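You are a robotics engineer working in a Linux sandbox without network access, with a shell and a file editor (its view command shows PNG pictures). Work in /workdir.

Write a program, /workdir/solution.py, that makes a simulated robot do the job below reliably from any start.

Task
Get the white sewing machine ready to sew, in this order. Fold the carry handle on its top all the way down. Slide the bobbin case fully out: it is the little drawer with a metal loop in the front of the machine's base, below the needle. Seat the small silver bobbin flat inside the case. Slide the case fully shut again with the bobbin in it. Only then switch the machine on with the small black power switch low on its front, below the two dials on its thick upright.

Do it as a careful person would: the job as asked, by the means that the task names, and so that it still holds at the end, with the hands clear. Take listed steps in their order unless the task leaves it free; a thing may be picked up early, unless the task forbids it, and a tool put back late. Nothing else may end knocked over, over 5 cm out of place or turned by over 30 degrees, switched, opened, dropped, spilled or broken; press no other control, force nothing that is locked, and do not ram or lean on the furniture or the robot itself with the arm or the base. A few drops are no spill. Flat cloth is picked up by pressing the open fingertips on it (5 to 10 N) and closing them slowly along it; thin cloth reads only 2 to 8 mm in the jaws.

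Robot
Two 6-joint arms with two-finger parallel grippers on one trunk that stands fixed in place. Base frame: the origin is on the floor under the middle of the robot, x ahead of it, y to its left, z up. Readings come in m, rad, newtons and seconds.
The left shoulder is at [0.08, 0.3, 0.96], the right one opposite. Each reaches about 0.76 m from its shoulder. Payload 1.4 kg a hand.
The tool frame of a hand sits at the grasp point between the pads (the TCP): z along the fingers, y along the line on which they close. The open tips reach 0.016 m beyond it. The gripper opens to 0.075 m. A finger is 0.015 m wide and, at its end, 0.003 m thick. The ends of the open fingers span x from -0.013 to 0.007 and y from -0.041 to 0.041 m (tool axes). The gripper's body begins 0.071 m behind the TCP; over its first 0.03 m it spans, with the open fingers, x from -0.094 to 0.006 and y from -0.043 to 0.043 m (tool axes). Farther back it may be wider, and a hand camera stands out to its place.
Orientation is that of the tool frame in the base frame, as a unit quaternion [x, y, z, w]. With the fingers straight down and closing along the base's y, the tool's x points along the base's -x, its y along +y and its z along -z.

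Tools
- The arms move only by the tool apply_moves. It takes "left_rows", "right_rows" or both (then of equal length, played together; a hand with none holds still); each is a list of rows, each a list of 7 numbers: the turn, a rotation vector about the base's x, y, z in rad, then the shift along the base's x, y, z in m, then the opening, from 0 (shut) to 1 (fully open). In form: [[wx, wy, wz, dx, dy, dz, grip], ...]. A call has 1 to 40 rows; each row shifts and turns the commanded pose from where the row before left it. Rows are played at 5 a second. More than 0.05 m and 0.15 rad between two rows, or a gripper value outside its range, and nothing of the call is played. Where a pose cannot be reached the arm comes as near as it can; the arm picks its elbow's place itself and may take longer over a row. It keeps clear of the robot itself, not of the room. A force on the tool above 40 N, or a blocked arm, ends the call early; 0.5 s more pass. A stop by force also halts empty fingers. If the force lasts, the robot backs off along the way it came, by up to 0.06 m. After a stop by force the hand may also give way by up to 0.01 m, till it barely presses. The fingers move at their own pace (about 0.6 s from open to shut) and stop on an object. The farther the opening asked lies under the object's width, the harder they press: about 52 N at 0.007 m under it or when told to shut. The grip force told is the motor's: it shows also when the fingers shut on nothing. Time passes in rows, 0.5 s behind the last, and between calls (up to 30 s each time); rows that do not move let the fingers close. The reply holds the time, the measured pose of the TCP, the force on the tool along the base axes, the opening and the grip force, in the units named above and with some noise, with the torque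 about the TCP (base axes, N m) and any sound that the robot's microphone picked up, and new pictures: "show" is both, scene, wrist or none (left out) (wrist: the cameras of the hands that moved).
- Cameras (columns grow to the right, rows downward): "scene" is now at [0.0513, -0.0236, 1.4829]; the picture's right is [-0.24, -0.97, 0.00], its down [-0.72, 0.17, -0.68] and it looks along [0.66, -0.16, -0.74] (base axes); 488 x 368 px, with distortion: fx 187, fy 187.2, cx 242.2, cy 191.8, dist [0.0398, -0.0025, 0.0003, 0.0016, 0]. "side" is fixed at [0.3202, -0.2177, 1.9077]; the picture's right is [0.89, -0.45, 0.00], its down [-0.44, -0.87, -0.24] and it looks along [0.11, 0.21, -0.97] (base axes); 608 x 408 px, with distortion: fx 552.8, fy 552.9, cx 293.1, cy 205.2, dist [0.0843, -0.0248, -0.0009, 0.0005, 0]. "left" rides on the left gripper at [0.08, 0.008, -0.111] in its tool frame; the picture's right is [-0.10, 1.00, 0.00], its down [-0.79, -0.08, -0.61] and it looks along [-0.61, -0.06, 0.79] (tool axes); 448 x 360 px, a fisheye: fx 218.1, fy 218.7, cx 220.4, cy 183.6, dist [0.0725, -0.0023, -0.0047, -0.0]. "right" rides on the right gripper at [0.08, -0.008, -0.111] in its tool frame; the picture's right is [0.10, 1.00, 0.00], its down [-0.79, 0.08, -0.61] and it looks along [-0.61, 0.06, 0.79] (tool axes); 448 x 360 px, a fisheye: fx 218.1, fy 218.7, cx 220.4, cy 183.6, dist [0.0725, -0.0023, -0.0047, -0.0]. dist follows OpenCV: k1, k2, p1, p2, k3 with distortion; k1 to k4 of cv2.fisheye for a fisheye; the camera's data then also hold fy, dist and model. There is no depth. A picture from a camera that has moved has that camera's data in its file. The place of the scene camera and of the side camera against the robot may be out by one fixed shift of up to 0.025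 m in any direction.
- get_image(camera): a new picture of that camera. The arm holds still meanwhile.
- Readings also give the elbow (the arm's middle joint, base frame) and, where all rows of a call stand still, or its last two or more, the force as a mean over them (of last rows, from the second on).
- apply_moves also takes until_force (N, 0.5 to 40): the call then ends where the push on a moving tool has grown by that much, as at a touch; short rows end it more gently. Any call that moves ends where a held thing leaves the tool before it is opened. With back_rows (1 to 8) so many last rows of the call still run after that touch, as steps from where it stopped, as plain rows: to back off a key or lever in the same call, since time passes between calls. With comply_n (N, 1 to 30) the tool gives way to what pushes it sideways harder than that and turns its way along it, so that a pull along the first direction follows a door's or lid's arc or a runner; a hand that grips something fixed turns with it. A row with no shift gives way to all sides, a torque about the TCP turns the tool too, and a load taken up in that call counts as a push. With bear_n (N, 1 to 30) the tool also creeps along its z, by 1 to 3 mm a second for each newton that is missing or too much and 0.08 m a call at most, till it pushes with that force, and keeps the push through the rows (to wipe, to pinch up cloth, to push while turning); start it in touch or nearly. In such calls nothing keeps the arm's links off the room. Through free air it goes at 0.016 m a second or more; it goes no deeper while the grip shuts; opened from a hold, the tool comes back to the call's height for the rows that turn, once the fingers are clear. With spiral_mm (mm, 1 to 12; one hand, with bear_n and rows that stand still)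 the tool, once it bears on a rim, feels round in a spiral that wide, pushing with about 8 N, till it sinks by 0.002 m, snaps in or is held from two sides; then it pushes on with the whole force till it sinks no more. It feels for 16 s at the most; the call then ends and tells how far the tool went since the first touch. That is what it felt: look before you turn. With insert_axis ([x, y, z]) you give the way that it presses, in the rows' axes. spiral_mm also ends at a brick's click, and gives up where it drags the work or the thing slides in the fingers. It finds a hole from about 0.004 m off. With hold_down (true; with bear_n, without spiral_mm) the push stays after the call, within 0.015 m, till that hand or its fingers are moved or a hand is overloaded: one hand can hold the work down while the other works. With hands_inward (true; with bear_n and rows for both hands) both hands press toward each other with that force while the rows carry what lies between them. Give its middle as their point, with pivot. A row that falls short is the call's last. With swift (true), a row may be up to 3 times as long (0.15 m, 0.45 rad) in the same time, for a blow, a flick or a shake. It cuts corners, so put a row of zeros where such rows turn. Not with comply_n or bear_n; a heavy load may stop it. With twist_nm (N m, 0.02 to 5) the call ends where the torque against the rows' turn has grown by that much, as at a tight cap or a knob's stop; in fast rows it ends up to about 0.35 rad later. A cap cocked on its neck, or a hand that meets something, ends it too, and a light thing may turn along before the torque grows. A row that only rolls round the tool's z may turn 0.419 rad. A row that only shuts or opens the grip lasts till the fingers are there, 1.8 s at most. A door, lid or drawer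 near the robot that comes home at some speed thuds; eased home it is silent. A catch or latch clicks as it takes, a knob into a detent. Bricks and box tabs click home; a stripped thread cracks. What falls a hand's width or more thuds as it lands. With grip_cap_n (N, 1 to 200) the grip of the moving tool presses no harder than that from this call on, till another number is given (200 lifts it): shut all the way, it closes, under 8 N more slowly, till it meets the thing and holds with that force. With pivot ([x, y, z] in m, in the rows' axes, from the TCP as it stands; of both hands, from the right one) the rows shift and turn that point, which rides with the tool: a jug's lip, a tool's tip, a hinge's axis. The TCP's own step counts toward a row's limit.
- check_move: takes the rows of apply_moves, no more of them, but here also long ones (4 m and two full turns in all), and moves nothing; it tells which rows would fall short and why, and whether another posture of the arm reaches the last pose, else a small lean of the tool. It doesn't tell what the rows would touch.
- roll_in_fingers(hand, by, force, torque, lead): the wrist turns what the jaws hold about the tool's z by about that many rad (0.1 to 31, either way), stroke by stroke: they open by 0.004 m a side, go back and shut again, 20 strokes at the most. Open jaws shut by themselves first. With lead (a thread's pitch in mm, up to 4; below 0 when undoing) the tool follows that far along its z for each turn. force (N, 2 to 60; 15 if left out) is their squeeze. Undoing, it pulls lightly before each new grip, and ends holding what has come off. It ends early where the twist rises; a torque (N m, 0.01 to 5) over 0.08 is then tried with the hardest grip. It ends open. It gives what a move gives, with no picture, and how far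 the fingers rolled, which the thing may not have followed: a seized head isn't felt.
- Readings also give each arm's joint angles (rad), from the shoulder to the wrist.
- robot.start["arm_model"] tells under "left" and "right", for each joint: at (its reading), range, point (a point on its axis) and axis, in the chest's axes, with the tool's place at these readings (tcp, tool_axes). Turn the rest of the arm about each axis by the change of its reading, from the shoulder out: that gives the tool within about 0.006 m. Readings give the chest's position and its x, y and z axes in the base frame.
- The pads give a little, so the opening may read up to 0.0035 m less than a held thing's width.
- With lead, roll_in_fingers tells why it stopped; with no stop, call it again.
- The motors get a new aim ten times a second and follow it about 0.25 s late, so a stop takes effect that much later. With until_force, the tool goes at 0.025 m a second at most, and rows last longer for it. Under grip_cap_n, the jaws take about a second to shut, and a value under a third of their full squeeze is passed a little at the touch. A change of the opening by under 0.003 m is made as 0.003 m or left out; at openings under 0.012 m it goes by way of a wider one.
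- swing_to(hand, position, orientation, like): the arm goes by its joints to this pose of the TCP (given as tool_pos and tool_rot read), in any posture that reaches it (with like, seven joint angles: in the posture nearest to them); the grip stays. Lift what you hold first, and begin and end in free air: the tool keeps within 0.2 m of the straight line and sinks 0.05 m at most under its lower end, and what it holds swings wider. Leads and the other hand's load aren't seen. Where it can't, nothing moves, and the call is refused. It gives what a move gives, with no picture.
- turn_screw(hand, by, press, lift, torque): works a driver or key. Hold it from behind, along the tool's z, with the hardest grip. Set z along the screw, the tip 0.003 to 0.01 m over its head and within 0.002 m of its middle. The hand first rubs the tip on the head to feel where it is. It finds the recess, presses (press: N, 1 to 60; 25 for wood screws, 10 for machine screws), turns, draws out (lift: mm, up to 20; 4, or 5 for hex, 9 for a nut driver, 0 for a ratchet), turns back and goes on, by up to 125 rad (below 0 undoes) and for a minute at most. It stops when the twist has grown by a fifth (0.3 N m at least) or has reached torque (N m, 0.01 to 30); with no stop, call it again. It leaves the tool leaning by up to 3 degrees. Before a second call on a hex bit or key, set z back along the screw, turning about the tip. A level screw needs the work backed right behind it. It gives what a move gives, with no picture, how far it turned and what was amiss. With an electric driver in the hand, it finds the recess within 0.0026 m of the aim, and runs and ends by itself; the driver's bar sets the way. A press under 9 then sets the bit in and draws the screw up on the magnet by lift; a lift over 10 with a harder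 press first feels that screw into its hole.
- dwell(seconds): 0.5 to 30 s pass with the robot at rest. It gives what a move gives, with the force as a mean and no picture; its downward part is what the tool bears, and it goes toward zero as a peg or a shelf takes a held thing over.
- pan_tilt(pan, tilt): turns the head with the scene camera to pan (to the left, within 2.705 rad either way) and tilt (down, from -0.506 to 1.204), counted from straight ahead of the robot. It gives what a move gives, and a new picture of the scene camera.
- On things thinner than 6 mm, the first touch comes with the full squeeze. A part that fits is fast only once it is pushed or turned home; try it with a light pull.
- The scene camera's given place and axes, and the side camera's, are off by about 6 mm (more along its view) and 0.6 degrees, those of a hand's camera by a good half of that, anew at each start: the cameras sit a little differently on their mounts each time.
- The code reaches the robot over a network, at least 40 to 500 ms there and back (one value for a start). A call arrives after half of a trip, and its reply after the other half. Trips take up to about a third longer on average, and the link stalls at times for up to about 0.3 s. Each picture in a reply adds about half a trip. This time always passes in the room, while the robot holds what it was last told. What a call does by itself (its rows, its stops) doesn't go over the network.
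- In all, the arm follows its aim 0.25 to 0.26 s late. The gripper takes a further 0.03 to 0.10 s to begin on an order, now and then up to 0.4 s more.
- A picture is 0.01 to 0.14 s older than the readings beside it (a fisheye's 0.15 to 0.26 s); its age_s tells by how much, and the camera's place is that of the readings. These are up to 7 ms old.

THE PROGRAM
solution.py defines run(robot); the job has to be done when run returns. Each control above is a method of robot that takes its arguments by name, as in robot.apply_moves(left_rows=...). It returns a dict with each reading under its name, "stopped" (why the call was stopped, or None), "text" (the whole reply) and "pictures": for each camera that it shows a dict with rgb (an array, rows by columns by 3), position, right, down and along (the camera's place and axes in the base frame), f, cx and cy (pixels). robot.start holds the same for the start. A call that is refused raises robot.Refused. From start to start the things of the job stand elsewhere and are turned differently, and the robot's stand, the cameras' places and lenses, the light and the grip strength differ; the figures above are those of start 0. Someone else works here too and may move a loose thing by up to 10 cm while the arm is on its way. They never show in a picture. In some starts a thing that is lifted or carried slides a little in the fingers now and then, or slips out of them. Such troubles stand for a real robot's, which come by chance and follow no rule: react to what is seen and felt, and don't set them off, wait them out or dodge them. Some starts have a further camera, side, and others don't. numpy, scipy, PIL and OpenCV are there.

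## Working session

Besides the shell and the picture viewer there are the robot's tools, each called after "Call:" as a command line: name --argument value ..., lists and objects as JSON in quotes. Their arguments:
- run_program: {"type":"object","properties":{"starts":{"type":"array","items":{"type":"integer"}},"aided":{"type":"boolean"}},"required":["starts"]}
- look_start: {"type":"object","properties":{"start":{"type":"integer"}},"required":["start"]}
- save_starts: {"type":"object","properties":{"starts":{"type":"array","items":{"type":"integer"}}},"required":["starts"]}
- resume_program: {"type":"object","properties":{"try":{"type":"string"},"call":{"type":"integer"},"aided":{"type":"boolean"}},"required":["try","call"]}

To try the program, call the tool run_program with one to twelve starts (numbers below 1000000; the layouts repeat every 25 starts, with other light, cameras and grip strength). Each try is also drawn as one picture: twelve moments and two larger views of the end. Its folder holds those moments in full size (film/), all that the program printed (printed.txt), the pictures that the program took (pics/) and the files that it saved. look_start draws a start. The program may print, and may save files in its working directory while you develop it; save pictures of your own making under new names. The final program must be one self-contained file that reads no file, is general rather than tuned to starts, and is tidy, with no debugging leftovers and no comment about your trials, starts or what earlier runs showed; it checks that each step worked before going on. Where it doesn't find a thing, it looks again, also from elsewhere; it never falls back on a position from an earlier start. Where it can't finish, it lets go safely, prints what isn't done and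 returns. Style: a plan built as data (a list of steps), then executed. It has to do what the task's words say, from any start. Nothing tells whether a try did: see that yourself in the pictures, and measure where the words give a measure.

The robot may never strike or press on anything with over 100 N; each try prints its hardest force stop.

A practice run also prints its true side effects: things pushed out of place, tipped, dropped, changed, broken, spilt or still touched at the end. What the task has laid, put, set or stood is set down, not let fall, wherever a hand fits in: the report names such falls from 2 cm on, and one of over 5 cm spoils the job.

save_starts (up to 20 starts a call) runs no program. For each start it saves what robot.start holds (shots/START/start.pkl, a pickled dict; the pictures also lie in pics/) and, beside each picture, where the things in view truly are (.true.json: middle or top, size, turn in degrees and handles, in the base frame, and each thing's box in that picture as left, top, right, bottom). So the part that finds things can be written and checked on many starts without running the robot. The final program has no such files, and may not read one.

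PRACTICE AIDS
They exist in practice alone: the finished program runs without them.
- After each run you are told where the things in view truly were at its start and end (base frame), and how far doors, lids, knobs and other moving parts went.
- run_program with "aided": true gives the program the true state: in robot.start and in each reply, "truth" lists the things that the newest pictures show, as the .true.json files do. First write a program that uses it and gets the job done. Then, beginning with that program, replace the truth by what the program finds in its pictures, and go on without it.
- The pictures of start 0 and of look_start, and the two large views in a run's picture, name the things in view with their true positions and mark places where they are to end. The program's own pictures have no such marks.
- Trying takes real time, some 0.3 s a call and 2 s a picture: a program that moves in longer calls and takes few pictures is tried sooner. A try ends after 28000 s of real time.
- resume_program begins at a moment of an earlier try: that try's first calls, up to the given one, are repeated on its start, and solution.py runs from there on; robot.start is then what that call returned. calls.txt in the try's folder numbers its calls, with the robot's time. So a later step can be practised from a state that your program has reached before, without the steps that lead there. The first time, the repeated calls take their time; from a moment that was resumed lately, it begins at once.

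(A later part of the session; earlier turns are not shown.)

```bash
cd /workdir && cat src/40_steps.py
```

```text
# ---------------------------------------------------------------- the steps

POSTS = {"left": Pose(aim(0, 15, lean=5), vec(-0.26, -0.14, 0.14)),
         "right": Pose(aim(85, 38), vec(0.03, -0.28, 0.14))}
WAYS_OUT = {"left": 0.04 * Z, "right": vec(0, -0.04, 0.02)}
SEARCH_PLACES = [vec(x, y, 0) for x, y in ((-0.3, -0.08), (-0.42, -0.03), (-0.2, -0.15), (-0.08, -0.17),
                                           (-0.3, 0.08), (-0.48, 0.08))]
SEATINGS = [aim(0, pitch, lean=10) for pitch in (25, 20, 30, 15, 35)]
LOOP_OPENING, PICK_OPENING, CASE_OPENING = 0.02, 0.036, 0.027
HOLD = vec(0.0015, 0, 0.0095)     # where the pads take the bobbin, in the tool frame
PINCH = vec(-0.003, 0, 0.007)     # where they take the loop
TIP = vec(0.006, 0, 0.016)        # corner of the fingertips
FORCE_STEP, MOST_FORCE = 1.0, 16.0


def tool_at(rot, tool_point, place):
    return Pose(rot, place - rot @ tool_point)


def go_to_post(hand):
    post = POSTS[hand.name]
    hand.travel(post, post.shifted(0.04 * Z), post.shifted(0.03 * X - 0.03 * Y))


def back_off(hand):
    """Stops pressing and lifts the fingers clear of what they were at."""
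    here = hand.pose()
    hand.move(here, speed=0.05)
    hand.move(here.shifted(WAYS_OUT[hand.name]), speed=0.06)


# -- taking bearings

def find_bearings(cell):
    pan, tilt = cell.robot.start["head pan, tilt"]
    for turn_by, tilt_by in ((0, 0), (0.2, -0.1), (-0.3, 0.1), (0.5, 0.1)):
        view = View(cell.robot.pan_tilt(pan=pan + turn_by, tilt=tilt + tilt_by)["pictures"]["scene"])
        machine = find_machine(view)
        if machine:
            break
    else:
        raise Failed("the sewing machine is not in sight")
    left, right = cell.left, cell.right
    for hand in (left, right):
        view.cover((view.pose.inverse() @ hand.reading()).apply(hand_points(hand.opening())), margin=8)
        hand.forget()
        hand.anchor()
    cell.machine, cell.specks = machine, grey_specks(view, machine.inverse() @ view.pose)
    left.fit_mount()
    go_to_post(right)
    right.fit_mount()
    right.look()
    cell.machine = cell.machine.shifted(-cell.machine.rot @ right.shift_error)
    right.shift_error = np.zeros(3)


# -- the carry handle

def facing_handle(hand, distance, height):
    bar = handle_bar(0)
    heading = hand.heading_to(bar)
    return Pose(aim(heading, 72), bar + turn(np.radians(heading) * Z) @ vec(-distance, 0, height))


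def fold_handle(cell):
    """Lays the shut fingers on the bar and draws it forward and down to its stop."""
    hand = cell.right
    hand.set_opening(0)
    hand.travel(facing_handle(hand, 0.21, -0.03))
    hand.look()
    rot = hand.travel(facing_handle(hand, 0.16, 0.0)).rot
    hand.glance()

    def on_bar(angle):
        return tool_at(rot, vec(0.006, 0, -0.004), handle_bar(angle) + HANDLE_TUBE * Z)

    above = on_bar(0).shifted(0.014 * Z)
    hand.move(facing_handle(hand, 0.1, 0.03), above)
    hand.guide(above, tolerance=0.003)
    for angle in np.linspace(0, HANDLE_DOWN, 9):
        hand.press(on_bar(angle), -2.8 * Z - 1.2 * np.cos(angle) * Y)
    hand.press(on_bar(HANDLE_DOWN), -4 * Z)
    back_off(hand)


def handle_is_down(cell):
    hand, angles = cell.right, np.arccos(np.linspace(1, 0, 41))
    for distance, height in ((0.21, -0.03), (0.17, -0.005), (0.24, 0.0)):
        hand.travel(facing_handle(hand, distance, height))
        angle = read_part(hand.look(), handle_edges, angles)
        if angle is not None:
            return angle > HANDLE_DOWN - np.radians(6)
    raise Failed("the carry handle cannot be made out")


# -- the bobbin case

def read_case(cell):
    for _ in range(2):
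        out = read_part(cell.left.look(), case_edges, np.arange(-0.003, CASE_TRAVEL + 0.0035, 0.0005))
        if out is not None:
            cell.case_out = float(np.clip(out, 0, CASE_TRAVEL))
            return cell.case_out
    raise Failed("the bobbin case cannot be made out")


def loop_pose(out):
    return tool_at(aim(0, 30, lean=15), PINCH, LOOP - out * Y)


def go_near_case(cell):
    hand = cell.left
    if norm(hand.pose().pos - LOOP) > 0.13:
        go_to_post(hand)
        hand.look()
    hand.travel(loop_pose(0.02).shifted(vec(-0.03, -0.01, 0.055)))


def slide_case(cell, goal):
    """Takes the case by its loop and slides it with the least force that moves it."""
    hand = cell.left
    hand.set_opening(LOOP_OPENING)
    go_near_case(cell)
    above = loop_pose(read_case(cell)).shifted(vec(0, -0.007, 0.026))
    hand.move(above)
    hand.look()
    hand.guide(above, tolerance=0.002)
    out = read_case(cell)
    hand.guide(loop_pose(out))
    hand.set_opening(0)
    held, way = hand.pose().shifted(out * Y), -Y if goal else Y
    force, home = 2.0, False
    while not home:
        if hand.opening() < 0.002 or force > MOST_FORCE:
            raise Failed("the bobbin case does not follow the fingers")
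        here = held.shifted((hand.pose().pos - held.pos) * Y)
        hand.press(here, force * way, PINCH, speed=0.04 if abs(goal - out) > 0.02 else 0.008)
        cell.case_out = None
        before, out = out, read_case(cell)
        home = abs(goal - out) < 0.0012 and abs(out - before) < 0.0006
        force += FORCE_STEP * (abs(out - before) < 0.003) - 0.5 * FORCE_STEP * (abs(out - before) > 0.007)
    hand.move(held.shifted(-goal * Y), speed=0.05)
    hand.set_opening(LOOP_OPENING)
    back_off(hand)


def open_case(cell):
    slide_case(cell, CASE_TRAVEL)


def shut_case(cell):
    slide_case(cell, 0.0)


def case_is_out(cell):
    return read_case(cell) > CASE_TRAVEL - 0.0012


def case_is_shut(cell):
    return read_case(cell) < 0.0012


# -- the bobbin

def lookouts(hand, place):
    """Poses clear of the machine from which the hand's camera sees a place on the table."""
    radial = hand.heading_to(place)
    poses = [Pose(aim(radial + heading, pitch), vec(*place[:2], height)) for height in (0.11, 0.16)
             for heading, pitch in ((0, 20), (0, 5), (45, 10), (-45, 10), (0, -15))]
    return [pose for pose in poses if clearance(pose, hand.opening()) > 0.02]


def find_bobbin(cell):
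    """Looks from where the hand is, then over the likely places, then all round."""
    hand, likely = cell.left, [cell.bobbin.middle] if cell.bobbin else cell.specks
    places = likely + sorted(SEARCH_PLACES, key=lambda place: norm(place - (likely or SEARCH_PLACES)[0]))
    bobbin = spot_bobbin(hand.glance())
    for place in places:
        if not bobbin and hand.try_travel(*lookouts(hand, place)):
            bobbin = spot_bobbin(hand.glance())
    if not bobbin:
        raise Failed("the bobbin is not in sight")
    cell.bobbin = bobbin


def seated(bobbin):
    return in_case(bobbin.middle) and bobbin.tilt() < 12


def holds_bobbin(cell):
    return cell.held is not None and cell.left.grip == 0 and cell.left.opening() > 0.008


def flattest_seating(axis):
    """The orientation at the case that holds a tool-frame axis most nearly upright, and its tilt."""
    rot = max(SEATINGS, key=lambda rot: abs((rot @ axis)[2]))
    return rot, Bobbin(np.zeros(3), rot @ axis).tilt()


def handiest_pose(hand, tool_point, place, cost):
    """The cheapest pose with a point of the tool at a place on the table that is clear and in reach."""
    radial = hand.heading_to(place)
    toward_robot = 0.012 * unit((hand.chest().pos - place) * (1, 1, 0))
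    choices = [(aim(radial + heading, pitch, lean=lean), abs(heading) + abs(pitch - 24) + 3 * abs(lean))
               for heading, pitch, lean in itertools.product(range(-90, 91, 15), range(-25, 36, 10), (0, 12, -12))]
    for rot, _ in sorted(choices, key=lambda choice: cost(choice[0]) + choice[1]):
        pose = tool_at(rot, tool_point, place)
        if (all(clearance(pose.shifted(height * Z), PICK_OPENING) > 0.01 for height in (0, 0.03, 0.06, 0.1))
                and hand.can_reach(pose.shifted(0.1 * Z), pose, pose.shifted(toward_robot - 0.012 * Z))):
            return pose
    raise Failed("the hand cannot get at that place on the table")


def grasp_for(hand, bobbin):
    """An orientation that takes the bobbin across its flanges and lets it be laid flat."""
    axis = Z if bobbin.tilt() < 20 else bobbin.axis
    if in_case(bobbin.middle):
        return SEATINGS[0]
    return handiest_pose(hand, HOLD, bobbin.middle,
                         lambda rot: 2 * flattest_seating(rot.T @ axis)[1] + 400 * abs(rot[:, 1] @ axis)).rot


def follow_bobbin(cell):
    """Looks at the bobbin again on the way to it; the robot's own body may hide it by then."""
    sight, before = cell.left.glance(), cell.bobbin
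    bobbin = fit_bobbin(sight, before, vec(0.008, 0.008, 0.004), 0.2)
    if bobbin.likeness > 0.82:
        cell.bobbin = bobbin
    elif shows_table(sight, before.middle):
        raise Failed("the bobbin is no longer where it was")


def pick_bobbin(cell):
    hand, cased = cell.left, in_case(cell.bobbin.middle)
    hand.set_opening(CASE_OPENING if cased else PICK_OPENING)
    rot = grasp_for(hand, cell.bobbin)

    def over_bobbin(height):
        return tool_at(rot, HOLD, cell.bobbin.middle + height * Z)

    hand.travel(over_bobbin(0.09), over_bobbin(0.06))
    follow_bobbin(cell)
    for height in (0.05, 0.024):
        hand.move(over_bobbin(height))
        hand.guide(over_bobbin(height), tolerance=0.003)
        follow_bobbin(cell)
    hand.touch_down(over_bobbin(0.0015))
    hand.set_opening(0, force=25)
    cell.held = Bobbin(HOLD, hand.pose().rot.T @ cell.bobbin.axis)
    hand.move(hand.pose().shifted((0.03 if cased else 0.02) * Z), speed=0.04)


def check_hold(cell):
    """Looks how the bobbin sits in the fingers by now."""
    hand = cell.left
    if not holds_bobbin(cell):
        raise Failed("the bobbin is not in the fingers")
    sight = hand.glance()
    bobbin = fit_bobbin(sight, cell.held.carried(hand.pose()), vec(0.003, 0.003, 0.004), 0.3)
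    if bobbin.likeness > 0.8:
        cell.held = bobbin.carried(hand.pose().inverse())
    return sight


def resting_pose(cell, rot, place):
    """The pose in which the held bobbin rests on a place."""
    return tool_at(rot, cell.held.middle, place + cell.held.carried(Pose(rot, place)).stature() * Z)


def release_bobbin(cell, pose, opening):
    hand = cell.left
    hand.touch_down(pose)
    hand.set_opening(opening)
    cell.bobbin, cell.held = cell.held.carried(hand.pose()), None
    hand.guide(pose.shifted(vec(0, -0.004, 0.032)), tolerance=0.005)


def put_bobbin_down(cell):
    """Lays the held bobbin on the table beside the machine, as flat as the hand can."""
    hand, place, axis = cell.left, vec(-0.36, -0.02, 0), cell.held.axis
    rot = handiest_pose(hand, HOLD, place + BOBBIN_RADIUS * Z, lambda rot: 5 * Bobbin(place, rot @ axis).tilt()).rot
    pose = resting_pose(cell, rot, place)
    hand.travel(pose.shifted(0.03 * Z))
    release_bobbin(cell, pose, PICK_OPENING)


def seat_bobbin(cell):
    hand = cell.left
    if not holds_bobbin(cell):
        find_bobbin(cell)
        if seated(cell.bobbin):
            return
        pick_bobbin(cell)
    check_hold(cell)
    rot, tilt = flattest_seating(cell.held.axis)
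    if tilt > 36:
        put_bobbin_down(cell)
        raise Failed("the bobbin has to be taken anew to lie flat")

    def by_seat(*shift):
        return resting_pose(cell, rot, SEAT).shifted(vec(*shift))

    if hand.pose().pos[2] < SEAT[2] + 0.025:
        hand.try_travel(by_seat(-0.065, -0.022, -0.012), by_seat(-0.055, -0.015, 0.0))
    hand.travel(by_seat(-0.05, -0.01, 0.022), by_seat(-0.04, -0.005, 0.04))
    for shift in ((-0.04, -0.004, 0.022), (0, -0.003, 0.02)):
        hand.look()
        hand.guide(by_seat(*shift), tolerance=0.003)
    if not check_hold(cell).placed:
        hand.look()
    release_bobbin(cell, by_seat(0, 0, 0), CASE_OPENING)


def bobbin_is_seated(cell):
    go_near_case(cell)
    find_bobbin(cell)
    return seated(cell.bobbin)


# -- the power switch

def read_switch(cell):
    hand = cell.right
    for heading, pitch in ((65, 55), (80, 60), (55, 65)):
        hand.travel(Pose(aim(heading, pitch, -85), vec(0.125, -0.135, 0.13)))
        slid = read_part(hand.look(), knob_edges, np.arange(-0.002, SWITCH_TRAVEL + 0.0025, 0.0005))
        if slid is not None:
            return float(np.clip(slid, 0, SWITCH_TRAVEL))
    raise Failed("the power switch cannot be made out")


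def switch_on(cell):
    """Pushes the switch along its slot with the side of the shut fingertips."""
    hand, (low, high) = cell.right, KNOB
    hand.set_opening(0)
    flank = low[0] + read_switch(cell)
    beside = tool_at(aim(80, 80, -90), TIP, vec(flank - 0.007, high[1] - 0.005, (low[2] + high[2]) / 2))
    ready = beside.shifted(-0.02 * Y)
    hand.travel(ready.shifted(-0.02 * Y))
    hand.look()
    hand.guide(ready, tolerance=0.002)
    hand.look()
    hand.guide(beside)
    force, tip, home = 2.0, flank, False
    while not home:
        if force > MOST_FORCE:
            raise Failed("the power switch does not give")
        hand.press(beside.shifted((hand.pose().pos - beside.pos) * X), force * X, TIP)
        hand.glance()
        before, tip = tip, hand.pose().apply(TIP)[0]
        home = tip > low[0] + 0.75 * SWITCH_TRAVEL and tip - before < 0.001
        force += FORCE_STEP * (tip - before < 0.002)
    hand.move(beside.shifted((tip - flank) * X), speed=0.05)
    hand.move(ready.shifted(-0.02 * Y), speed=0.06)


def switch_is_on(cell):
    return read_switch(cell) > 0.9 * SWITCH_TRAVEL


# -- getting clear

def withdraw_left(cell):
    go_to_post(cell.left)


def withdraw_right(cell):
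    go_to_post(cell.right)


def recover(cell):
    """After trouble: stops pressing, lets go of the loop and lifts the fingers off the work."""
    for hand in (cell.left, cell.right):
        if hand.command is None:
            continue
        hand.anchor()
        hand.last_placed = None
        if hand is cell.left and not holds_bobbin(cell):
            cell.held = None
            if hand.grip == 0 and hand.opening() > 0.002:
                hand.set_opening(hand.opening() + 0.012)
        if clearance(hand.pose(), hand.opening()) < 0.012 or hand.pose().pos[2] < 0.05:
            back_off(hand)


def free_hands(cell):
    if holds_bobbin(cell):
        put_bobbin_down(cell)
```

```bash
cd /workdir && cat src/25_things.py src/27_find.py src/50_plan.py
```

```text
# ---------------------------------------------------------------- the things
# Shapes of the machine in its own frame: the origin is on the table under its
# middle, x runs from the needle toward the upright, y to its back, z up.

BODY = [(vec(-0.200, -0.085, 0.001), vec(0.200, 0.085, 0.070), 0.004),   # base
        (vec(0.070, -0.065, 0.066), vec(0.2005, 0.065, 0.280), 0.019),   # upright
        (vec(-0.185, -0.050, 0.195), vec(0.090, 0.050, 0.291), 0.019),   # arm
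        (vec(-0.185, -0.050, 0.150), vec(-0.090, 0.050, 0.215), 0.013)]  # head
BODY_SOLIDS = np.array([[low + 0.3 * r, high - 0.3 * r] for low, high, r in BODY])
DIALS = [(vec(0.135, -0.0832, 0.150), 0.0113), (vec(0.135, -0.0832, 0.225), 0.0171),
         (vec(-0.060, -0.0685, 0.250), 0.0102)]
START_KEY = vec(-0.150, -0.0548, 0.185)
STRIPE = (0.0117, 0.0170)
PANELS = [(vec(-0.1700, -0.0405, 0.070), vec(-0.1000, 0.0310, 0.070), Z),      # needle plate
          (vec(-0.1622, -0.0850, 0.028), vec(-0.1078, -0.0850, 0.0584), -Y),   # opening of the case
          (vec(0.1475, -0.0655, 0.089), vec(0.1721, -0.0655, 0.1001), -Y)]     # plate of the switch

CASE_X = -0.135
CASE_TRAVEL = 0.052
CASE_FRONT = (vec(CASE_X - 0.0225, -0.0897, 0.0293), vec(CASE_X + 0.0225, -0.0861, 0.054))
LOOP = vec(CASE_X, -0.1096, 0.043)
SEAT = vec(CASE_X, -0.109, 0.033)   # middle of the case's floor, with the case out
CASE_INSIDE = vec(0.018, 0.027, 0.025)   # its room about that point

HANDLE_PIVOT, HANDLE_REACH, HANDLE_TUBE = vec(0, 0.0095, 0.294), 0.041, 0.005
HANDLE_DOWN = np.radians(85)

KNOB = (vec(0.150, -0.078, 0.0895), vec(0.161, -0.0655, 0.1005))   # the switch, when off
SWITCH_TRAVEL = 0.010

KEEP_OUT = np.array([(low, high) for low, high, _ in BODY] + [
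    (vec(0.115, -0.086, 0.135), vec(0.155, -0.06, 0.245)),     # dials
    (vec(-0.072, -0.070, 0.238), vec(-0.048, -0.05, 0.262)),   # tension dial
    (vec(-0.162, -0.057, 0.173), vec(-0.104, -0.05, 0.197)),   # keys
    (vec(-0.165, -0.030, 0.070), vec(-0.105, 0.045, 0.150)),   # needle and presser foot
    (vec(-0.158, -0.166, 0.028), vec(-0.112, -0.08, 0.055)),   # bobbin case, in or out
    (vec(-0.062, -0.040, 0.290), vec(0.130, 0.055, 0.350))])   # handle and spool

BOBBIN_RADIUS, BOBBIN_HEIGHT = 0.01025, 0.012
BOBBIN_FLANGE, BOBBIN_THREAD, BOBBIN_HOLE = 0.0014, 0.0074, 0.0024

FULL_OPENING = 0.075


def body_edges():
    parts = [box(low, high, rounding, WARM, step=0.008, weight=0.5) for low, high, rounding in BODY]
    for z, out in zip(STRIPE, (-Z, Z)):
        parts.append(line(vec(-0.192, -0.085, z), vec(0.192, -0.085, z), out, RED, 0.006, face=-Y))
        parts.append(line(vec(-0.200, -0.078, z), vec(-0.200, 0.078, z), out, RED, 0.006, face=-X))
    parts += [disc(centre, -Y, radius, 0.005, BRIGHT) for centre, radius in DIALS]
    parts += [panel(low, high, face, BRIGHT, step=0.004) for low, high, face in PANELS]
    parts.append(disc(START_KEY, -Y, 0.0113, 0.003, RED))
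    return np.concatenate(parts)


def case_edges(out):
    return box(*(corner - out * Y for corner in CASE_FRONT), 0.0, UNTEAL, step=0.003)


def handle_bar(angle):
    return HANDLE_PIVOT + HANDLE_REACH * vec(0, -np.sin(angle), np.cos(angle))


def handle_edges(angle):
    bar, half = handle_bar(angle), vec(0.05, HANDLE_TUBE, HANDLE_TUBE)
    edges = np.concatenate([box(bar - half, bar + half, 0.98 * HANDLE_TUBE, channel, step=0.005)
                            for channel in (RED, WARM)])
    return edges[np.abs(edges["along"][:, 0]) > 0.5]


def knob_edges(slid):
    return box(*(corner + slid * X for corner in KNOB), 0.0, BRIGHT, step=0.002)


BODY_EDGES = body_edges()


def machine_model(case_out=None):
    """The machine, with its bobbin case where that is known."""
    if case_out is None:
        return Model(BODY_EDGES, BODY_SOLIDS)
    return Model(np.concatenate([BODY_EDGES, case_edges(case_out)]), BODY_SOLIDS)


# A finger as its camera sees it, in the tool frame: (x, z) of the pad's far
# edge and (thickness, z) of the flank that faces the camera.
PAD_EDGE = [(0.004, 0.0154), (-0.003, 0.0155), (-0.0063, 0.0143), (-0.011, 0.0088),
            (-0.0182, 0.0006), (-0.0256, -0.0112)]
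FLANK = [(0.0028, 0.012), (0.0046, 0.002), (0.0065, -0.009), (0.0077, -0.0135),
         (0.0135, -0.027), (0.0197, -0.042)]
FINGER_HULLS = [
    [(0.006, 0, 0.016), (-0.006, 0, 0.016), (0.006, 0.003, 0.016), (0.006, 0.008, -0.014),
     (0.006, 0, -0.014), (-0.028, 0, -0.014), (-0.028, 0.008, -0.014)],
    [(0.006, 0.008, -0.014), (0.006, 0, -0.014), (-0.028, 0, -0.014), (0.008, 0.025, -0.055),
     (0.008, 0, -0.055), (-0.07, 0, -0.075), (0.008, 0.022, -0.075), (0.008, 0, -0.075)]]
PALM = np.array(list(itertools.product((0.008, -0.09), (-0.045, 0, 0.045), (-0.068, -0.12, -0.2))))


def finger_model(opening):
    parts = []
    for side in (-1, 1):
        pad = [vec(x, side * opening / 2, z) for x, z in PAD_EDGE]
        flank = [vec(0.006, side * (opening / 2 + thickness), z) for thickness, z in FLANK]
        for corners, out in ((pad, -side * Y), (flank, side * Y)):
            parts += [line(a, b, out, RED, 0.003, face=X) for a, b in zip(corners, corners[1:])]
        tip = [vec(0.005, side * (opening / 2 + y), 0.0159) for y in (0.0008, 0.0022)]
        parts.append(line(*tip, Z, RED, face=X, weight=6))
    return Model(np.concatenate(parts))


def hand_hulls(opening):
    """Convex pieces of the gripper in the tool frame."""
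    return [PALM] + [(np.array(hull) + opening / 2 * Y) * (1, side, 1)
                     for hull in FINGER_HULLS for side in (-1, 1)]

def block(low, high, step=0.015):
    axes = [np.linspace(a, b, 2 + int((b - a) / step)) for a, b in zip(low, high)]
    return np.stack(np.meshgrid(*axes), -1).reshape(-1, 3)


def hand_points(opening):
    """Points all over the gripper, with its carriages, motor and camera."""
    half = opening / 2
    fingers = [block((x, -half - thickness, z), (0.006, half + thickness, z))
               for x, thickness, z in ((-0.005, 0.003, 0.016), (-0.018, 0.005, 0.0), (-0.03, 0.009, -0.017),
                                       (-0.045, 0.016, -0.034))]
    return np.concatenate(fingers + [block((-0.094, -half - 0.043, -0.075), (0.006, half + 0.043, -0.05)),
                                     block((-0.1, -0.043, -0.115), (0.006, 0.043, -0.09)),
                                     block((-0.075, -0.031, -0.2), (-0.013, 0.031, -0.13)),
                                     block((0.06, -0.028, -0.145), (0.115, 0.028, -0.1))])


def clearance(pose, opening):
    """How far the gripper stays from the machine."""
    points = pose.apply(hand_points(opening))[:, None]
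    gaps = np.maximum(np.maximum(KEEP_OUT[:, 0] - points, points - KEEP_OUT[:, 1]), 0)
    return np.sqrt(dot(gaps, gaps).min())


# ---------------------------------------------------------------- finding things

WORKSPACE = np.array(list(itertools.product((0.35, 0.85), (-0.35, 0.35), (0.8, 1.05))))


def machine_guesses(view):
    """Rough upright poses at which the machine's outline fits round something white."""
    warm = cv2.GaussianBlur(view.channels[WARM], (0, 0), 2)
    white = cv2.GaussianBlur(view.rgb.min(2) - 0.5 * view.rgb.max(2), (0, 0), 9)
    outline = Model(BODY_EDGES[BODY_EDGES["channel"] == WARM][::4], BODY_SOLIDS)
    shifts = np.stack(np.meshgrid(*[np.arange(-32, 33, 4)] * 2), -1).reshape(-1, 1, 2)
    middle, guesses = vec(0, 0, 0.15), []
    within_reach = np.zeros(white.shape, np.uint8)
    cv2.fillConvexPoly(within_reach, view.hull(view.pose.inverse().apply(WORKSPACE)), 1)

    def standing(pixel, distance, yaw):
        return Pose(turn(yaw * Z), view.pose.apply(distance * view.rays(pixel)[0]) - middle)

    def warmth(pixels):
        col, row = np.moveaxis(np.rint(pixels).astype(int), -1, 0)
        return warm[np.clip(row, 0, warm.shape[0] - 1), np.clip(col, 0, warm.shape[1] - 1)]

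    for (_, *seed), distance, yaw in itertools.product(
            peaks(white * within_reach, 7, 35), (0.62, 0.71, 0.81, 0.93), np.radians(np.arange(-180, 1, 15))):
        camera = standing(seed, distance, yaw).inverse() @ view.pose
        edges, _, pixels, normal = visible_edges(view, outline, camera)
        if len(edges) > 20:
            rise = warmth(pixels + shifts + 3 * normal) - warmth(pixels + shifts - 3 * normal)
            scores = np.clip(rise, -0.2, 0.2) @ edges["weight"] / np.sqrt(edges["weight"].sum())
            guesses.append((scores.max(), standing(seed + shifts[scores.argmax(), 0], distance, yaw)))
    return [pose for _, pose in sorted(guesses, key=lambda guess: -guess[0])[:14]]


def find_machine(view):
    """The machine's pose in the base frame, or None if the picture doesn't show it."""
    leeway = vec(0.01, 0.01, 0.2, 0.04, 0.04, 0.04)
    fits = [fit_camera(view, machine_model(), guess.inverse() @ view.pose, leeway, vec(0, 0, 0.15),
                       reaches=(8, 8, 6, 6, 4, 4, 3, 3, 2.5)) for guess in machine_guesses(view)]
    fit = max(fits, key=lambda fit: fit.support * fit.share, default=None)
    if fit is None or fit.share < 0.45 or fit.support < 20:
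        return None
    rot, pos = view.pose @ fit.camera.inverse()
    return Pose(turn(np.arctan2(rot[1, 0], rot[0, 0]) * Z), pos)


def read_part(sight, edges, positions):
    """The position of a moving part that the picture bears out best, or None."""
    support = np.array([agreement(sight.view, Model(edges(position), BODY_SOLIDS), sight.camera)[0]
                        for position in positions])
    best = support.argmax()
    rival = support[np.abs(np.arange(len(positions)) - best) > 6].max()
    return positions[best] if support[best] > max(4, 1.3 * rival) else None


def grey_specks(view, camera, cell=0.002):
    """Places on the table with a small grey thing on bare wood, the clearest first."""
    low = vec(-0.7, -0.25, BOBBIN_HEIGHT / 2)
    points = low + cell * np.stack(np.meshgrid(np.arange(400), np.arange(280), 0), -1)[:, :, 0]
    local = camera.inverse().apply(points)
    pixels = view.project(local).astype(np.float32)
    steep = camera.pos[2] > 0.3 * np.linalg.norm(local, axis=2)
    seen = view.shows(pixels) & steep & (local[..., 2] > 0.02)
    seen[seen] = np.isinf(box_span(camera.pos, points[seen] - camera.pos, BODY_SOLIDS).min(1))
    rgb = cv2.remap(view.rgb, pixels[..., 0], pixels[..., 1], cv2.INTER_LINEAR) + 6
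    yellow = cv2.GaussianBlur(np.log(rgb[..., 1] / rgb[..., 2]), (0, 0), 0.004 / cell)
    around = np.where(seen, yellow, np.inf)
    ring = np.sort([np.roll(around, step, (0, 1))
                    for step in np.rint(spokes(Z, 16)[:, :2] * 0.026 / cell).astype(int)], axis=0)
    score = np.where(seen & np.isfinite(ring[11]), ring[1] - yellow, 0)
    return [points[row, col] for clear, col, row in peaks(score, 2, round(0.03 / cell)) if clear > 0.02]


class Bobbin(NamedTuple):
    middle: np.ndarray
    axis: np.ndarray
    likeness: float = 0.0

    def carried(self, pose):
        return Bobbin(pose.apply(self.middle), pose.rot @ self.axis, self.likeness)

    def tilt(self):
        return np.degrees(np.arccos(min(abs(self.axis[2]), 1.0)))

    def stature(self):
        """The height of its middle over what it rests on."""
        return BOBBIN_HEIGHT / 2 * abs(self.axis[2]) + BOBBIN_RADIUS * norm(self.axis[:2])


def bobbin_layers(origin, rays, bobbin, softness):
    """How far each ray is covered by the near flange, its hole, the thread and the far flange."""
    start = origin - bobbin.middle
    axis = bobbin.axis * np.copysign(1, start @ bobbin.axis)
    height, climb = start @ axis, rays @ axis + 1e-9
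    start, rays = start - height * axis, rays - climb[..., None] * axis
    nearest = -(rays @ start) / (dot(rays, rays) + 1e-12)

    def cover(low, high, radius):
        distance = np.clip(nearest, *np.sort([(low - height) / climb, (high - height) / climb], axis=0))
        return np.clip((radius - norm(start + distance[..., None] * rays)) / softness + 0.5, 0, 1)

    top, inner = BOBBIN_HEIGHT / 2, BOBBIN_HEIGHT / 2 - BOBBIN_FLANGE
    near, hole = cover(inner, top, BOBBIN_RADIUS), cover(top, top, BOBBIN_HOLE)
    thread = cover(-inner, inner, BOBBIN_THREAD) * (1 - near)
    far = cover(-top, -inner, BOBBIN_RADIUS) * (1 - near - thread)
    return np.stack([near - hole, hole, thread, far], -1)


class Patch:
    """The round piece of a picture about a point."""

    def __init__(self, sight, point, radius):
        view, camera = sight.view, sight.camera
        local = camera.inverse().apply(point)
        self.origin, self.pixel_size = camera.pos, norm(local) / view.focal[0]
        reach = int(min(radius / self.pixel_size, 60))
        self.offsets = np.stack(np.meshgrid(*[np.arange(-reach, reach + 1)] * 2), -1)
        pixels = np.rint(view.project(local)).astype(int) + self.offsets
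        self.used = view.shows(pixels) & (norm(self.offsets) <= reach)
        self.rays = (view.rays(pixels) @ camera.rot.T).reshape(*self.used.shape, 3)
        self.shades = np.zeros(self.rays.shape)
        self.shades[self.used] = view.shades[tuple(pixels[self.used].T[::-1])]

    def layers(self, bobbin):
        return cv2.GaussianBlur(bobbin_layers(self.origin, self.rays, bobbin, self.pixel_size), (0, 0), 1.1)


def centre_on_red(sight, guess, radius):
    """The guess, moved across the line of sight onto the reddest thing of its shape nearby."""
    patch = Patch(sight, guess.middle, radius + BOBBIN_RADIUS)
    if not patch.used.any():
        return guess
    red = np.where(patch.used, patch.shades[..., 0] - np.median(patch.shades[patch.used, 0]), 0)
    drawn = patch.layers(guess) @ (0, 1, 1, 0)
    score = cv2.filter2D(red, -1, drawn - cv2.GaussianBlur(drawn, (0, 0), 0.005 / patch.pixel_size),
                         borderType=cv2.BORDER_CONSTANT)
    _, col, row = peaks(score * (norm(patch.offsets) * patch.pixel_size <= radius), 1, 1)[0]
    return guess._replace(middle=patch.origin + norm(guess.middle - patch.origin) * patch.rays[row, col])


def fit_bobbin(sight, guess, shift_leeway, tilt_leeway):
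    """The pose near the guess at which a drawn bobbin explains the picture best.

    Its likeness, from 0 to 1, tells how much of the red there it accounts for."""
    start = centre_on_red(sight, guess, 2 * shift_leeway.max())
    patch = Patch(sight, start.middle, 0.018)
    if patch.used.mean() < 0.3:
        return guess._replace(likeness=0.0)
    shades = patch.shades[patch.used]
    backdrop = np.c_[np.ones(len(shades)), patch.offsets[patch.used] / patch.offsets.max()]
    tilts = spokes(guess.axis, 4)[:2] * tilt_leeway

    def posed(change):
        return Bobbin(start.middle + change[:3] * shift_leeway, unit(guess.axis + change[3:] @ tilts))

    def explain(change):
        basis = np.c_[patch.layers(posed(change))[patch.used], backdrop]
        colours = np.linalg.solve(basis.T @ basis + 1e-3 * np.eye(7), basis.T @ shades)
        return shades - basis @ colours, colours

    def misfit(change, scale):
        return np.r_[(explain(change)[0] / scale).ravel(), (posed(change).middle - guess.middle) / shift_leeway,
                     change[3:]]

    change = np.zeros(5)
    for _ in range(2):
        scale = 5 * (explain(change)[0].std(0) + 0.01)
        change = least_squares(misfit, change, args=(scale,), max_nfev=12).x
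    left, colours = explain(change)
    flange, hole, thread, _, ground = colours[:5, 0]
    red_on_grey = max(hole, thread) - max(flange, 0) > 0.3 and ground < 0.2
    return posed(change)._replace(likeness=red_on_grey * (1 - left[:, 0].var() / shades[:, 0].var()))


def in_case(point):
    return bool(np.all(np.abs(point - SEAT) < CASE_INSIDE))


def shows_table(sight, point):
    patch = Patch(sight, point, BOBBIN_RADIUS)
    return patch.used.any() and np.median(patch.shades[patch.used, 1]) > 0.25


def spot_bobbin(sight):
    """The bobbin wherever the picture shows it, on the table or in the open case; else None."""
    view, camera = sight.view, sight.camera
    red = cv2.GaussianBlur(view.shades[..., 0], (0, 0), 1.5) - cv2.GaussianBlur(view.shades[..., 0], (0, 0), 8)
    rays = (view.rays(np.moveaxis(np.indices(red.shape)[::-1], 0, -1)) @ camera.rot.T).reshape(*red.shape, 3)
    fits = []
    for clear, col, row in peaks(red * view.free * (rays[..., 2] < -0.25), 4, 15):
        ray = rays[row, col]
        cased, loose = (camera.pos + ray * (floor + BOBBIN_HEIGHT / 2 - camera.pos[2]) / ray[2]
                        for floor in (SEAT[2], 0))
        way = (cased if in_case(cased) else loose) - camera.pos
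        if clear > 0.1 and norm(way) < 0.4 and box_span(camera.pos, way[None], BODY_SOLIDS).min() > 1:
            for axis in (Z, *spokes(Z, 8)[:4]):
                fits.append(fit_bobbin(sight, Bobbin(camera.pos + way, axis), vec(0.008, 0.008, 0.004), 0.3))
                if fits[-1].likeness > 0.93:
                    return fits[-1]
    return max((fit for fit in fits if fit.likeness > 0.86), key=lambda fit: fit.likeness, default=None)


# ---------------------------------------------------------------- the plan

class Step(NamedTuple):
    goal: str
    act: Callable
    check: Callable = lambda cell: True
    tries: int = 3


PLAN = [
    Step("find the sewing machine", find_bearings),
    Step("fold the carry handle down", fold_handle, handle_is_down),
    Step("take the right hand off the handle", withdraw_right),
    Step("slide the bobbin case out", open_case, case_is_out),
    Step("seat the bobbin in the case", seat_bobbin, bobbin_is_seated, tries=8),
    Step("slide the bobbin case shut", shut_case, case_is_shut),
    Step("take the left hand off the case", withdraw_left),
    Step("switch the machine on", switch_on, switch_is_on),
    Step("take the right hand off the switch", withdraw_right),
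]

RETREAT = [
    Step("lay the bobbin down", free_hands),
    Step("take the left hand away", withdraw_left, tries=1),
    Step("take the right hand away", withdraw_right, tries=1),
]


def attempt(cell, step):
    try:
        step.act(cell)
        if step.check(cell):
            return True
        print(f"The check after '{step.goal}' failed.")
    except (Failed, cell.robot.Refused) as trouble:
        print(f"Trouble with '{step.goal}': {trouble}")
    return False


def carry_out(cell, step):
    for _ in range(step.tries):
        if attempt(cell, step):
            return True
        attempt(cell, Step("get clear", recover))
    return False


def run(robot):
    cell = Cell(robot)
    for index, step in enumerate(PLAN):
        if not carry_out(cell, step):
            for way_out in RETREAT if cell.machine else []:
                carry_out(cell, way_out)
            print("Not done: " + "; ".join(step.goal for step in PLAN[index:]) + ".")
            return
    print("The sewing machine is ready to sew.")
```

```bash
cd /workdir && cat src/20_vision.py dev/dbg.py; cat dev/pl.sh; ls dev runs
```

```text
# ---------------------------------------------------------------- pictures

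RED, WARM, BRIGHT, UNTEAL, YELLOW = range(5)


class View:
    """A picture with its lens, its camera's read pose and its colour channels."""

    def __init__(self, picture):
        axes = np.array([picture["right"], picture["down"], picture["along"]]).T
        self.pose = Pose(Rotation.from_matrix(axes).as_matrix(), vec(*picture["position"]))
        self.focal = vec(picture["f"], picture.get("fy", picture["f"]))
        self.centre = vec(picture["cx"], picture["cy"])
        self.dist = vec(*picture.get("dist", np.zeros(5)))
        self.fisheye = picture.get("model") == "fisheye"
        self.rgb = cv2.GaussianBlur(np.asarray(picture["rgb"], np.float32), (0, 0), 0.7)
        red, green, blue = np.moveaxis(self.rgb, 2, 0)
        grey = self.rgb.mean(2)
        light = cv2.GaussianBlur(grey, (0, 0), 10) + 12
        self.channels = np.stack([red, 0.6 * red - blue, grey, 2 * (red - green), green - 0.8 * blue]) / light
        # redness beyond that of wood, yellowness and lightness, all but free of shadow and glare
        self.shades = np.log(self.rgb + 10) @ np.array([[1, -1.5, 0.5], [0, 1, -1], [0, 1, 0]]).T
        self.shades[..., 0] = np.maximum(self.shades[..., 0], -0.08)
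        self.free = np.zeros(red.shape, np.uint8)
        self.free[4:-4, 4:-4] = 1
        if self.fisheye:
            rows, cols = np.indices(red.shape)
            self.free[np.hypot(cols - self.centre[0], rows - self.centre[1]) > 1.1 * self.focal[0]] = 0

    def project(self, points):
        """Pixels of points given in the camera's frame."""
        x, y, z = np.moveaxis(points, -1, 0)
        k = self.dist
        if self.fisheye:
            r = np.hypot(x, y) + 1e-12
            angle = np.minimum(np.arctan2(r, z), 1.6)
            scale = angle * np.polyval([k[3], k[2], k[1], k[0], 1], angle ** 2) / r
            flat = np.stack([x * scale, y * scale], -1)
        else:
            a, b = np.clip([x / np.maximum(z, 1e-3), y / np.maximum(z, 1e-3)], -2, 2)
            r2 = a * a + b * b
            scale = np.polyval([k[4], k[1], k[0], 1], r2)
            flat = np.stack([a * scale + 2 * k[2] * a * b + k[3] * (r2 + 2 * a * a),
                             b * scale + 2 * k[3] * a * b + k[2] * (r2 + 2 * b * b)], -1)
        return flat * self.focal + self.centre

    def rays(self, pixels):
        """Unit directions of pixels in the camera's frame."""
        flat = ((np.asarray(pixels, float) - self.centre) / self.focal).reshape(-1, 1, 2)
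        undistort = cv2.fisheye.undistortPoints if self.fisheye else cv2.undistortPoints
        flat = undistort(flat, np.eye(3), self.dist).reshape(-1, 2)
        return unit(np.c_[flat, np.ones(len(flat))])

    def sample(self, channel, pixels):
        """Bilinear samples; channel broadcasts against the pixels."""
        _, height, width = self.channels.shape
        x = np.clip(pixels[..., 0], 0, width - 1.001)
        y = np.clip(pixels[..., 1], 0, height - 1.001)
        col, row = x.astype(int), y.astype(int)
        x, y = x - col, y - row
        flat, at = self.channels.ravel(), (channel * height + row) * width + col
        return ((flat[at] * (1 - x) + flat[at + 1] * x) * (1 - y)
                + (flat[at + width] * (1 - x) + flat[at + width + 1] * x) * y)

    def shows(self, pixels):
        height, width = self.free.shape
        col = np.clip(np.rint(pixels[..., 0]), 0, width - 1).astype(int)
        row = np.clip(np.rint(pixels[..., 1]), 0, height - 1).astype(int)
        return self.free[row, col] > 0

    def hull(self, points):
        return cv2.convexHull(np.rint(self.project(points)).astype(np.int32))

    def cover(self, points, margin=2):
        """Leave the hull of these camera-frame points out of all fits."""
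        hull = self.hull(points)
        cv2.fillConvexPoly(self.free, hull, 0)
        cv2.polylines(self.free, [hull], True, 0, 2 * margin + 1)


# ---------------------------------------------------------------- edge models
# A model is a table of edge samples. Across each, one colour channel rises
# toward "out". A mark lies on a surface with the normal "face"; a contour
# (face zero) is a rounded corner that shows only where it bounds the solid.

EDGE = np.dtype([("at", float, 3), ("along", float, 3), ("out", float, 3), ("face", float, 3),
                 ("round", float), ("length", float), ("channel", int), ("weight", float)])


def edge(at, along, out, channel, face=0.0, rounding=0.0, weight=1.0):
    table = np.zeros(len(at), EDGE)
    table["at"], table["along"], table["out"], table["face"] = at, unit(along), unit(out), face
    table["length"] = np.linalg.norm(along, axis=-1)
    table["round"], table["channel"], table["weight"] = rounding, channel, weight
    return table


def line(start, end, out, channel, step=0.008, **options):
    count = max(2, round(np.linalg.norm(end - start) / step))
    share = (np.arange(count)[:, None] + 0.5) / count
    return edge(start + share * (end - start), (end - start) / count, out, channel, **options)


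def panel(low, high, face, channel, **options):
    """Outline of a dark rectangle that lies on a surface."""
    parts = []
    for along, across in itertools.permutations(np.eye(3)[face == 0]):
        length, width = dot(high - low, along) * along, dot(high - low, across) * across
        parts += [line(start, start + length, out, channel, face=face, **options)
                  for start, out in ((low, -across), (low + width, across))]
    return np.concatenate(parts)


def spokes(axis, count):
    first = unit(np.cross(axis, X if abs(axis[0]) < 0.9 else Y))
    angles = np.linspace(0, 2 * np.pi, count, endpoint=False)[:, None]
    return np.cos(angles) * first + np.sin(angles) * np.cross(axis, first)


def disc(centre, axis, radius, thickness, channel, count=16):
    """Contour of a short cylinder whose face lies at centre."""
    out = spokes(axis, count)
    along = np.cross(axis, out) * 2 * np.pi * radius / count
    return np.concatenate([edge(centre - depth * axis + radius * out, along, out + side * axis, channel)
                           for depth, side in ((0, 1), (thickness, -1))])


def box(low, high, rounding, channel, **options):
    """Contour of a box with rounded edges."""
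    bounds = np.array([low + rounding, high - rounding])
    parts = []
    for axis, first, second in itertools.product(range(3), (0, 1), (0, 1)):
        across = [(axis + 1) % 3, (axis + 2) % 3]
        ends, out = bounds.copy(), np.zeros(3)
        ends[:, across] = bounds[(first, second), across]
        out[across] = 2 * first - 1, 2 * second - 1
        parts.append(line(*ends, out, channel, rounding=rounding, **options))
    return np.concatenate(parts)


def box_span(origin, directions, solids):
    """Where each ray enters each of the solids; inf where it misses."""
    slope = 1 / np.where(np.abs(directions) < 1e-9, 1e-9, directions)
    cuts = (solids[None] - origin) * slope[:, None, None]
    enter, leave = cuts.min(2).max(2), cuts.max(2).min(2)
    return np.where((enter < leave) & (leave > 0), enter, np.inf)


class Model(NamedTuple):
    edges: np.ndarray
    solids: np.ndarray = np.zeros((0, 2, 3))


class Fit(NamedTuple):
    camera: Pose
    support: float
    share: float
    spread: np.ndarray


def visible_edges(view, model, camera):
    """The samples that show from this camera pose: table, points, pixels, normals."""
    edges = model.edges
    sight = unit(edges["at"] - camera.pos)
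    side = unit(np.cross(edges["along"], sight))
    side *= np.sign(dot(side, edges["out"]))[:, None]
    is_mark = edges["face"].any(1)
    keep = np.where(is_mark, dot(edges["face"], sight) < -0.12, dot(side, edges["out"]) > 0.705)
    edges, side, is_mark = edges[keep], side[keep], is_mark[keep]
    points = edges["at"] + edges["round"][:, None] * side
    to_camera = camera.inverse()
    pixels = view.project(to_camera.apply(points))
    keep = view.shows(pixels)
    if len(model.solids):
        way = points + 0.001 * side - camera.pos
        entry = box_span(camera.pos, way, model.solids).min(1)
        keep &= np.where(is_mark | (edges["channel"] != WARM), entry > 0.995, np.isinf(entry))
    edges, points, pixels, side = edges[keep], points[keep], pixels[keep], side[keep]
    tangent = (view.project(to_camera.apply(points + 1e-4 * edges["along"])) - pixels) / 1e-4
    edges["weight"] *= np.minimum(np.linalg.norm(tangent, axis=1) * edges["length"] / 4, 1.5)
    normal = unit(tangent)[:, ::-1] * (1, -1)
    outward = view.project(to_camera.apply(points + 1e-4 * side)) - pixels
    return edges, points, pixels, normal * np.sign(dot(normal, outward))[:, None]


def match_edges(view, edges, pixels, normal, reach):
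    """Offset along each normal to the nearby edge, and how clear that edge is."""
    step = 0.5 if reach < 5 else 1.0
    half = round(1 / step)
    offsets = np.arange(-reach - 1, reach + 1 + step / 2, step)
    across = pixels[:, None] + offsets[:, None] * normal[:, None]
    tangent = (normal[:, ::-1] * (1, -1))[:, None]
    channel = edges["channel"][:, None]
    profile = sum(view.sample(channel, across + s * tangent) for s in (-1.0, 1.0)) / 2
    rise = profile[:, 2 * half:] - profile[:, :-2 * half]
    free = view.shows(across)
    before, here, after = rise[:, :-2], rise[:, 1:-1], rise[:, 2:]
    offsets = offsets[half + 1:-half - 1]
    peak = (here >= before) & (here > after) & (free[:, 2 * half:] & free[:, :-2 * half])[:, 1:-1]
    clear = np.clip((here - 0.03) / 0.12, 0, 1) * peak
    best = np.argmax(clear * (1 + here) * np.exp(-(offsets / reach) ** 2), 1)
    pick = np.arange(len(edges)), best
    bend = np.minimum(before[pick] - 2 * here[pick] + after[pick], -1e-6)
    fraction = np.clip((before[pick] - after[pick]) / (2 * bend), -0.5, 0.5)
    return offsets[best] + step * fraction, clear[pick]


def agreement(view, model, camera):
    """How much of the model lies on edges of the picture: support and share."""
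    edges, _, pixels, normal = visible_edges(view, model, camera)
    if not len(edges):
        return 0.0, 0.0
    offset, clear = match_edges(view, edges, pixels, normal, 3)
    support = np.sum(edges["weight"] * clear * np.exp(-(offset / 1.5) ** 2))
    return support, support / edges["weight"].sum()


def fit_camera(view, model, guess, leeway, about, reaches=(12, 8, 6, 4, 3, 3, 2.5), start=None):
    """The camera pose in the model's frame that lays the model on the picture.

    leeway holds how far the guess may be off: turns about the point `about`
    (rad) and shifts (m), along the model's axes."""
    leeway = np.asarray(leeway, float)
    twist = np.zeros(6) if start is None else np.array(start, float)
    for reach in reaches:
        camera = guess.nudged(twist, about)
        edges, points, pixels, normal = visible_edges(view, model, camera)
        if len(edges) < 6:
            return Fit(guess, 0.0, 0.0, np.diag(leeway ** 2))
        offset, clear = match_edges(view, edges, pixels, normal, reach)
        slopes = np.stack([
            dot(view.project(guess.nudged(twist + d, about).inverse().apply(points)) - pixels, normal)
            for d in 1e-5 * np.eye(6)], 1) / 1e-5
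        change = np.zeros(6)
        for scale in (0.6 * reach, 0.35 * reach, 0.25 * reach):
            miss = offset - slopes @ change
            weight = edges["weight"] * clear / (1 + (miss / scale) ** 2) / max(scale, 1) ** 2
            normal_matrix = slopes.T @ (weight[:, None] * slopes) + np.diag(leeway ** -2)
            change = np.linalg.solve(normal_matrix, slopes.T @ (weight * offset) - twist / leeway ** 2)
        twist += change
    agree = edges["weight"] * clear * np.exp(-(miss / 1.2) ** 2)
    return Fit(guess.nudged(twist, about), agree.sum(), agree.sum() / edges["weight"].sum(),
               np.linalg.inv(normal_matrix))


def spread_starts(turns, shifts):
    """Twists from which to start a fit: none, and both ways along each axis."""
    steps = np.diag([turns] * 3 + [shifts] * 3)
    steps = steps[steps.any(1)]
    return np.concatenate([np.zeros((1, 6)), steps, -steps])


def best_fit(fits):
    return max(fits, key=lambda fit: fit.support)


def peaks(score, count, radius):
    """The highest places of a map, no two within the radius: (score, column, row)."""
    score, found = np.array(score, np.float32), []
    for _ in range(count):
        _, best, _, place = cv2.minMaxLoc(score)
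        found.append((best, *place))
        cv2.circle(score, place, radius, -1e9, -1)
    return found

import pickle, time, traceback
np.set_printoptions(precision=4,suppress=True,linewidth=200)
LOG=[]; SIGHTS=[]; CELL=[]
class Rec:
    def __init__(s,r): s.r=r; s.start=r.start; s.Refused=r.Refused; LOG.append(('start',r.start))
    def __getattr__(s,n):
        f=getattr(s.r,n)
        def g(**k):
            r=f(**k); LOG.append(((n,k),r))
            if r.get('heard'): print('      HEARD',r['heard'])
            if r.get('stopped'): print('      STOPPED',r['stopped'])
            for key in r:
                if 'out of reach' in key: print('      ',n,key,str(r[key])[:130])
                if 'fall short' in key: print('   short',str(r[key]).split(':')[1][:40] if ':' in str(r[key]) else '')
            return r
        return g
def truth(name=None):
    for _,r in LOG[::-1]:
        T={t['name']:t for t in r.get('truth') or []}
        if name in T: return T[name]
def now(n):
    t=truth(n); return t and t['now']
def true_frame():
    m=truth('sewing machine'); return Pose(turn(np.radians(m['yaw'])*Z),vec(*m['centre'][:2],0.77))
def true_bobbin(): return true_frame().inverse().apply(vec(*truth('bobbin')['centre']))
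def facts():
    if not truth('sewing machine'): return ''
    m=truth('sewing machine')
    return f"| H{now('sewing machine carry handle')} C{now('bobbin case')} P{now('sewing machine power')} B{(true_bobbin()*1000).round() if truth('bobbin') else ''}{truth('bobbin')['tilt'] if truth('bobbin') else ''} M{m['centre'][:2]}{m['yaw']}"
def mm(v): return (np.asarray(v)*1000).round(1)
def show(h,tag,target=None):
    p=h.pose(); s=f"{len(LOG):3d} {tag:9s}{h.name[0]} at{mm(p.pos)}"
    if target is not None: s+=f" miss{mm(p.pos-target.pos)}{np.degrees(turn_between(target.rot,p.rot)).round(1)}"
    print(' '.join(f"{s} F{h.force().round(1)} w{h.opening()} {facts()}".split()))
def wrap(name,after):
    f=getattr(Hand,name)
    def g(h,*a,**k):
        r=f(h,*a,**k); after(h,a,k,r); return r
    setattr(Hand,name,g)
wrap('guide',lambda h,a,k,r: show(h,'guide',a[0]))
wrap('try_travel',lambda h,a,k,r: show(h,'travel',r))
wrap('touch_down',lambda h,a,k,r: show(h,'touch',a[0]))
wrap('press',lambda h,a,k,r: show(h,f'press{norm(a[1]):.1f}',a[0]))
wrap('set_opening',lambda h,a,k,r: show(h,'open'))
_best=best_fit; LAST=[None]
def best_fit(fits):
    LAST[0]=_best(fits); return LAST[0]
wrap('fit_mount',lambda h,a,k,r: print('   mount',h.name,round(LAST[0].share,2)))
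_glance=Hand.glance
def glance(h):
    p=h.pose(); s=_glance(h); q=h.pose(); f=LAST[0]
    SIGHTS.append(dict(k=len(LOG),hand=h.name,camera=tuple(s.camera),tool=tuple(q),mount=tuple(h.mount),w=h.opening(),placed=s.placed,share=f.share,support=f.support,case=h.cell.case_out))
    print(' '.join(f"{len(LOG):3d} look {f.share:.2f} {f.support:.0f} d{mm(q.pos-p.pos)}{np.degrees(turn_between(p.rot,q.rot)).round(1)} now{mm(q.pos)} {'' if s.placed else 'UNPLACED'}".split())); return s
Hand.glance=glance
_read=read_part
def read_part(sight,edges,positions):
    r=_read(sight,edges,positions); print('   read',edges.__name__,None if r is None else round(float(np.degrees(r) if 'handle' in edges.__name__ else r*1000),1)); return r
def bob(b): return 'None' if b is None else f"{mm(b.middle)} tilt {b.tilt():.0f} like {b.likeness:.2f}"
_spot=spot_bobbin; _fitb=fit_bobbin; QUIET=[0]
def spot_bobbin(sight):
    QUIET[0]=1; r=_spot(sight); QUIET[0]=0; print('   spot',bob(r),facts()); return r
def fit_bobbin(*a):
    r=_fitb(*a)
    if not QUIET[0]: print('   fit',bob(r),'from',mm(a[1].middle),facts())
    return r
_carry=carry_out
def carry_out(cell,step):
    print('==',step.goal,cell.state['time_s']); return _carry(cell,step)
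_run=run
def run(robot):
    t=time.time()
    try: _run(Rec(robot))
    except Exception: traceback.print_exc(file=__import__('sys').stdout)
    finally:
        pickle.dump(LOG,open('log.pkl','wb')); pickle.dump(SIGHTS,open('sights.pkl','wb')); print('real',round(time.time()-t),'sim',LOG[-1][1].get('time_s'),facts()); print('\n'*3+'.'*2600)
#!/bin/bash
# compact log view: pl.sh run_startN
sed -E 's/\[ +/[/g; s/ +\]/]/g; s/\.([] ])/\1/g; s/-0([] ])/0\1/g; s/  +/ /g' /workdir/runs/$1/printed.txt | grep -v '^\.\.\.' | cut -c1-${W:-165}
dev:
a.png
b.png
ba2.py
bs.py
cam.py
col.py
dbg.py
gb.pkl
head.py
j1.py
j2.py
jl.py
kin.py
m_scene.png
m_side.png
mdl.py
mk.sh
mos.py
mosaic.py
p1.pkl
p2.pkl
par.py
pl.sh
rl.py
s0.png
s1.png
survey.py
survey2.py
t1.py
t10.py
t11.py
t12.py
t13.py
t14.py
t15.py
t16.py
t17.py
t18.py
t19.py
t2.py
t20.py
t21.py
t22.py
t23.py
t24.py
t25.py
t26.py
t27.py
t3.py
t4.py
t5.py
t6.py
t7.py
t8.py
t9.py
v008.pkl
v009.pkl
x1.py
x2.py
x3.py
x4.py
x5.py
x6.py
x7.py
x8.py
z.py

runs:
003_start0
004_start1
005_start2
006_start3
007_start14
008_start21
009_start21
010_start16
011_start16
011_start2
012_start16
012_start2
013_start1
013_start12
013_start23
013_start30
```

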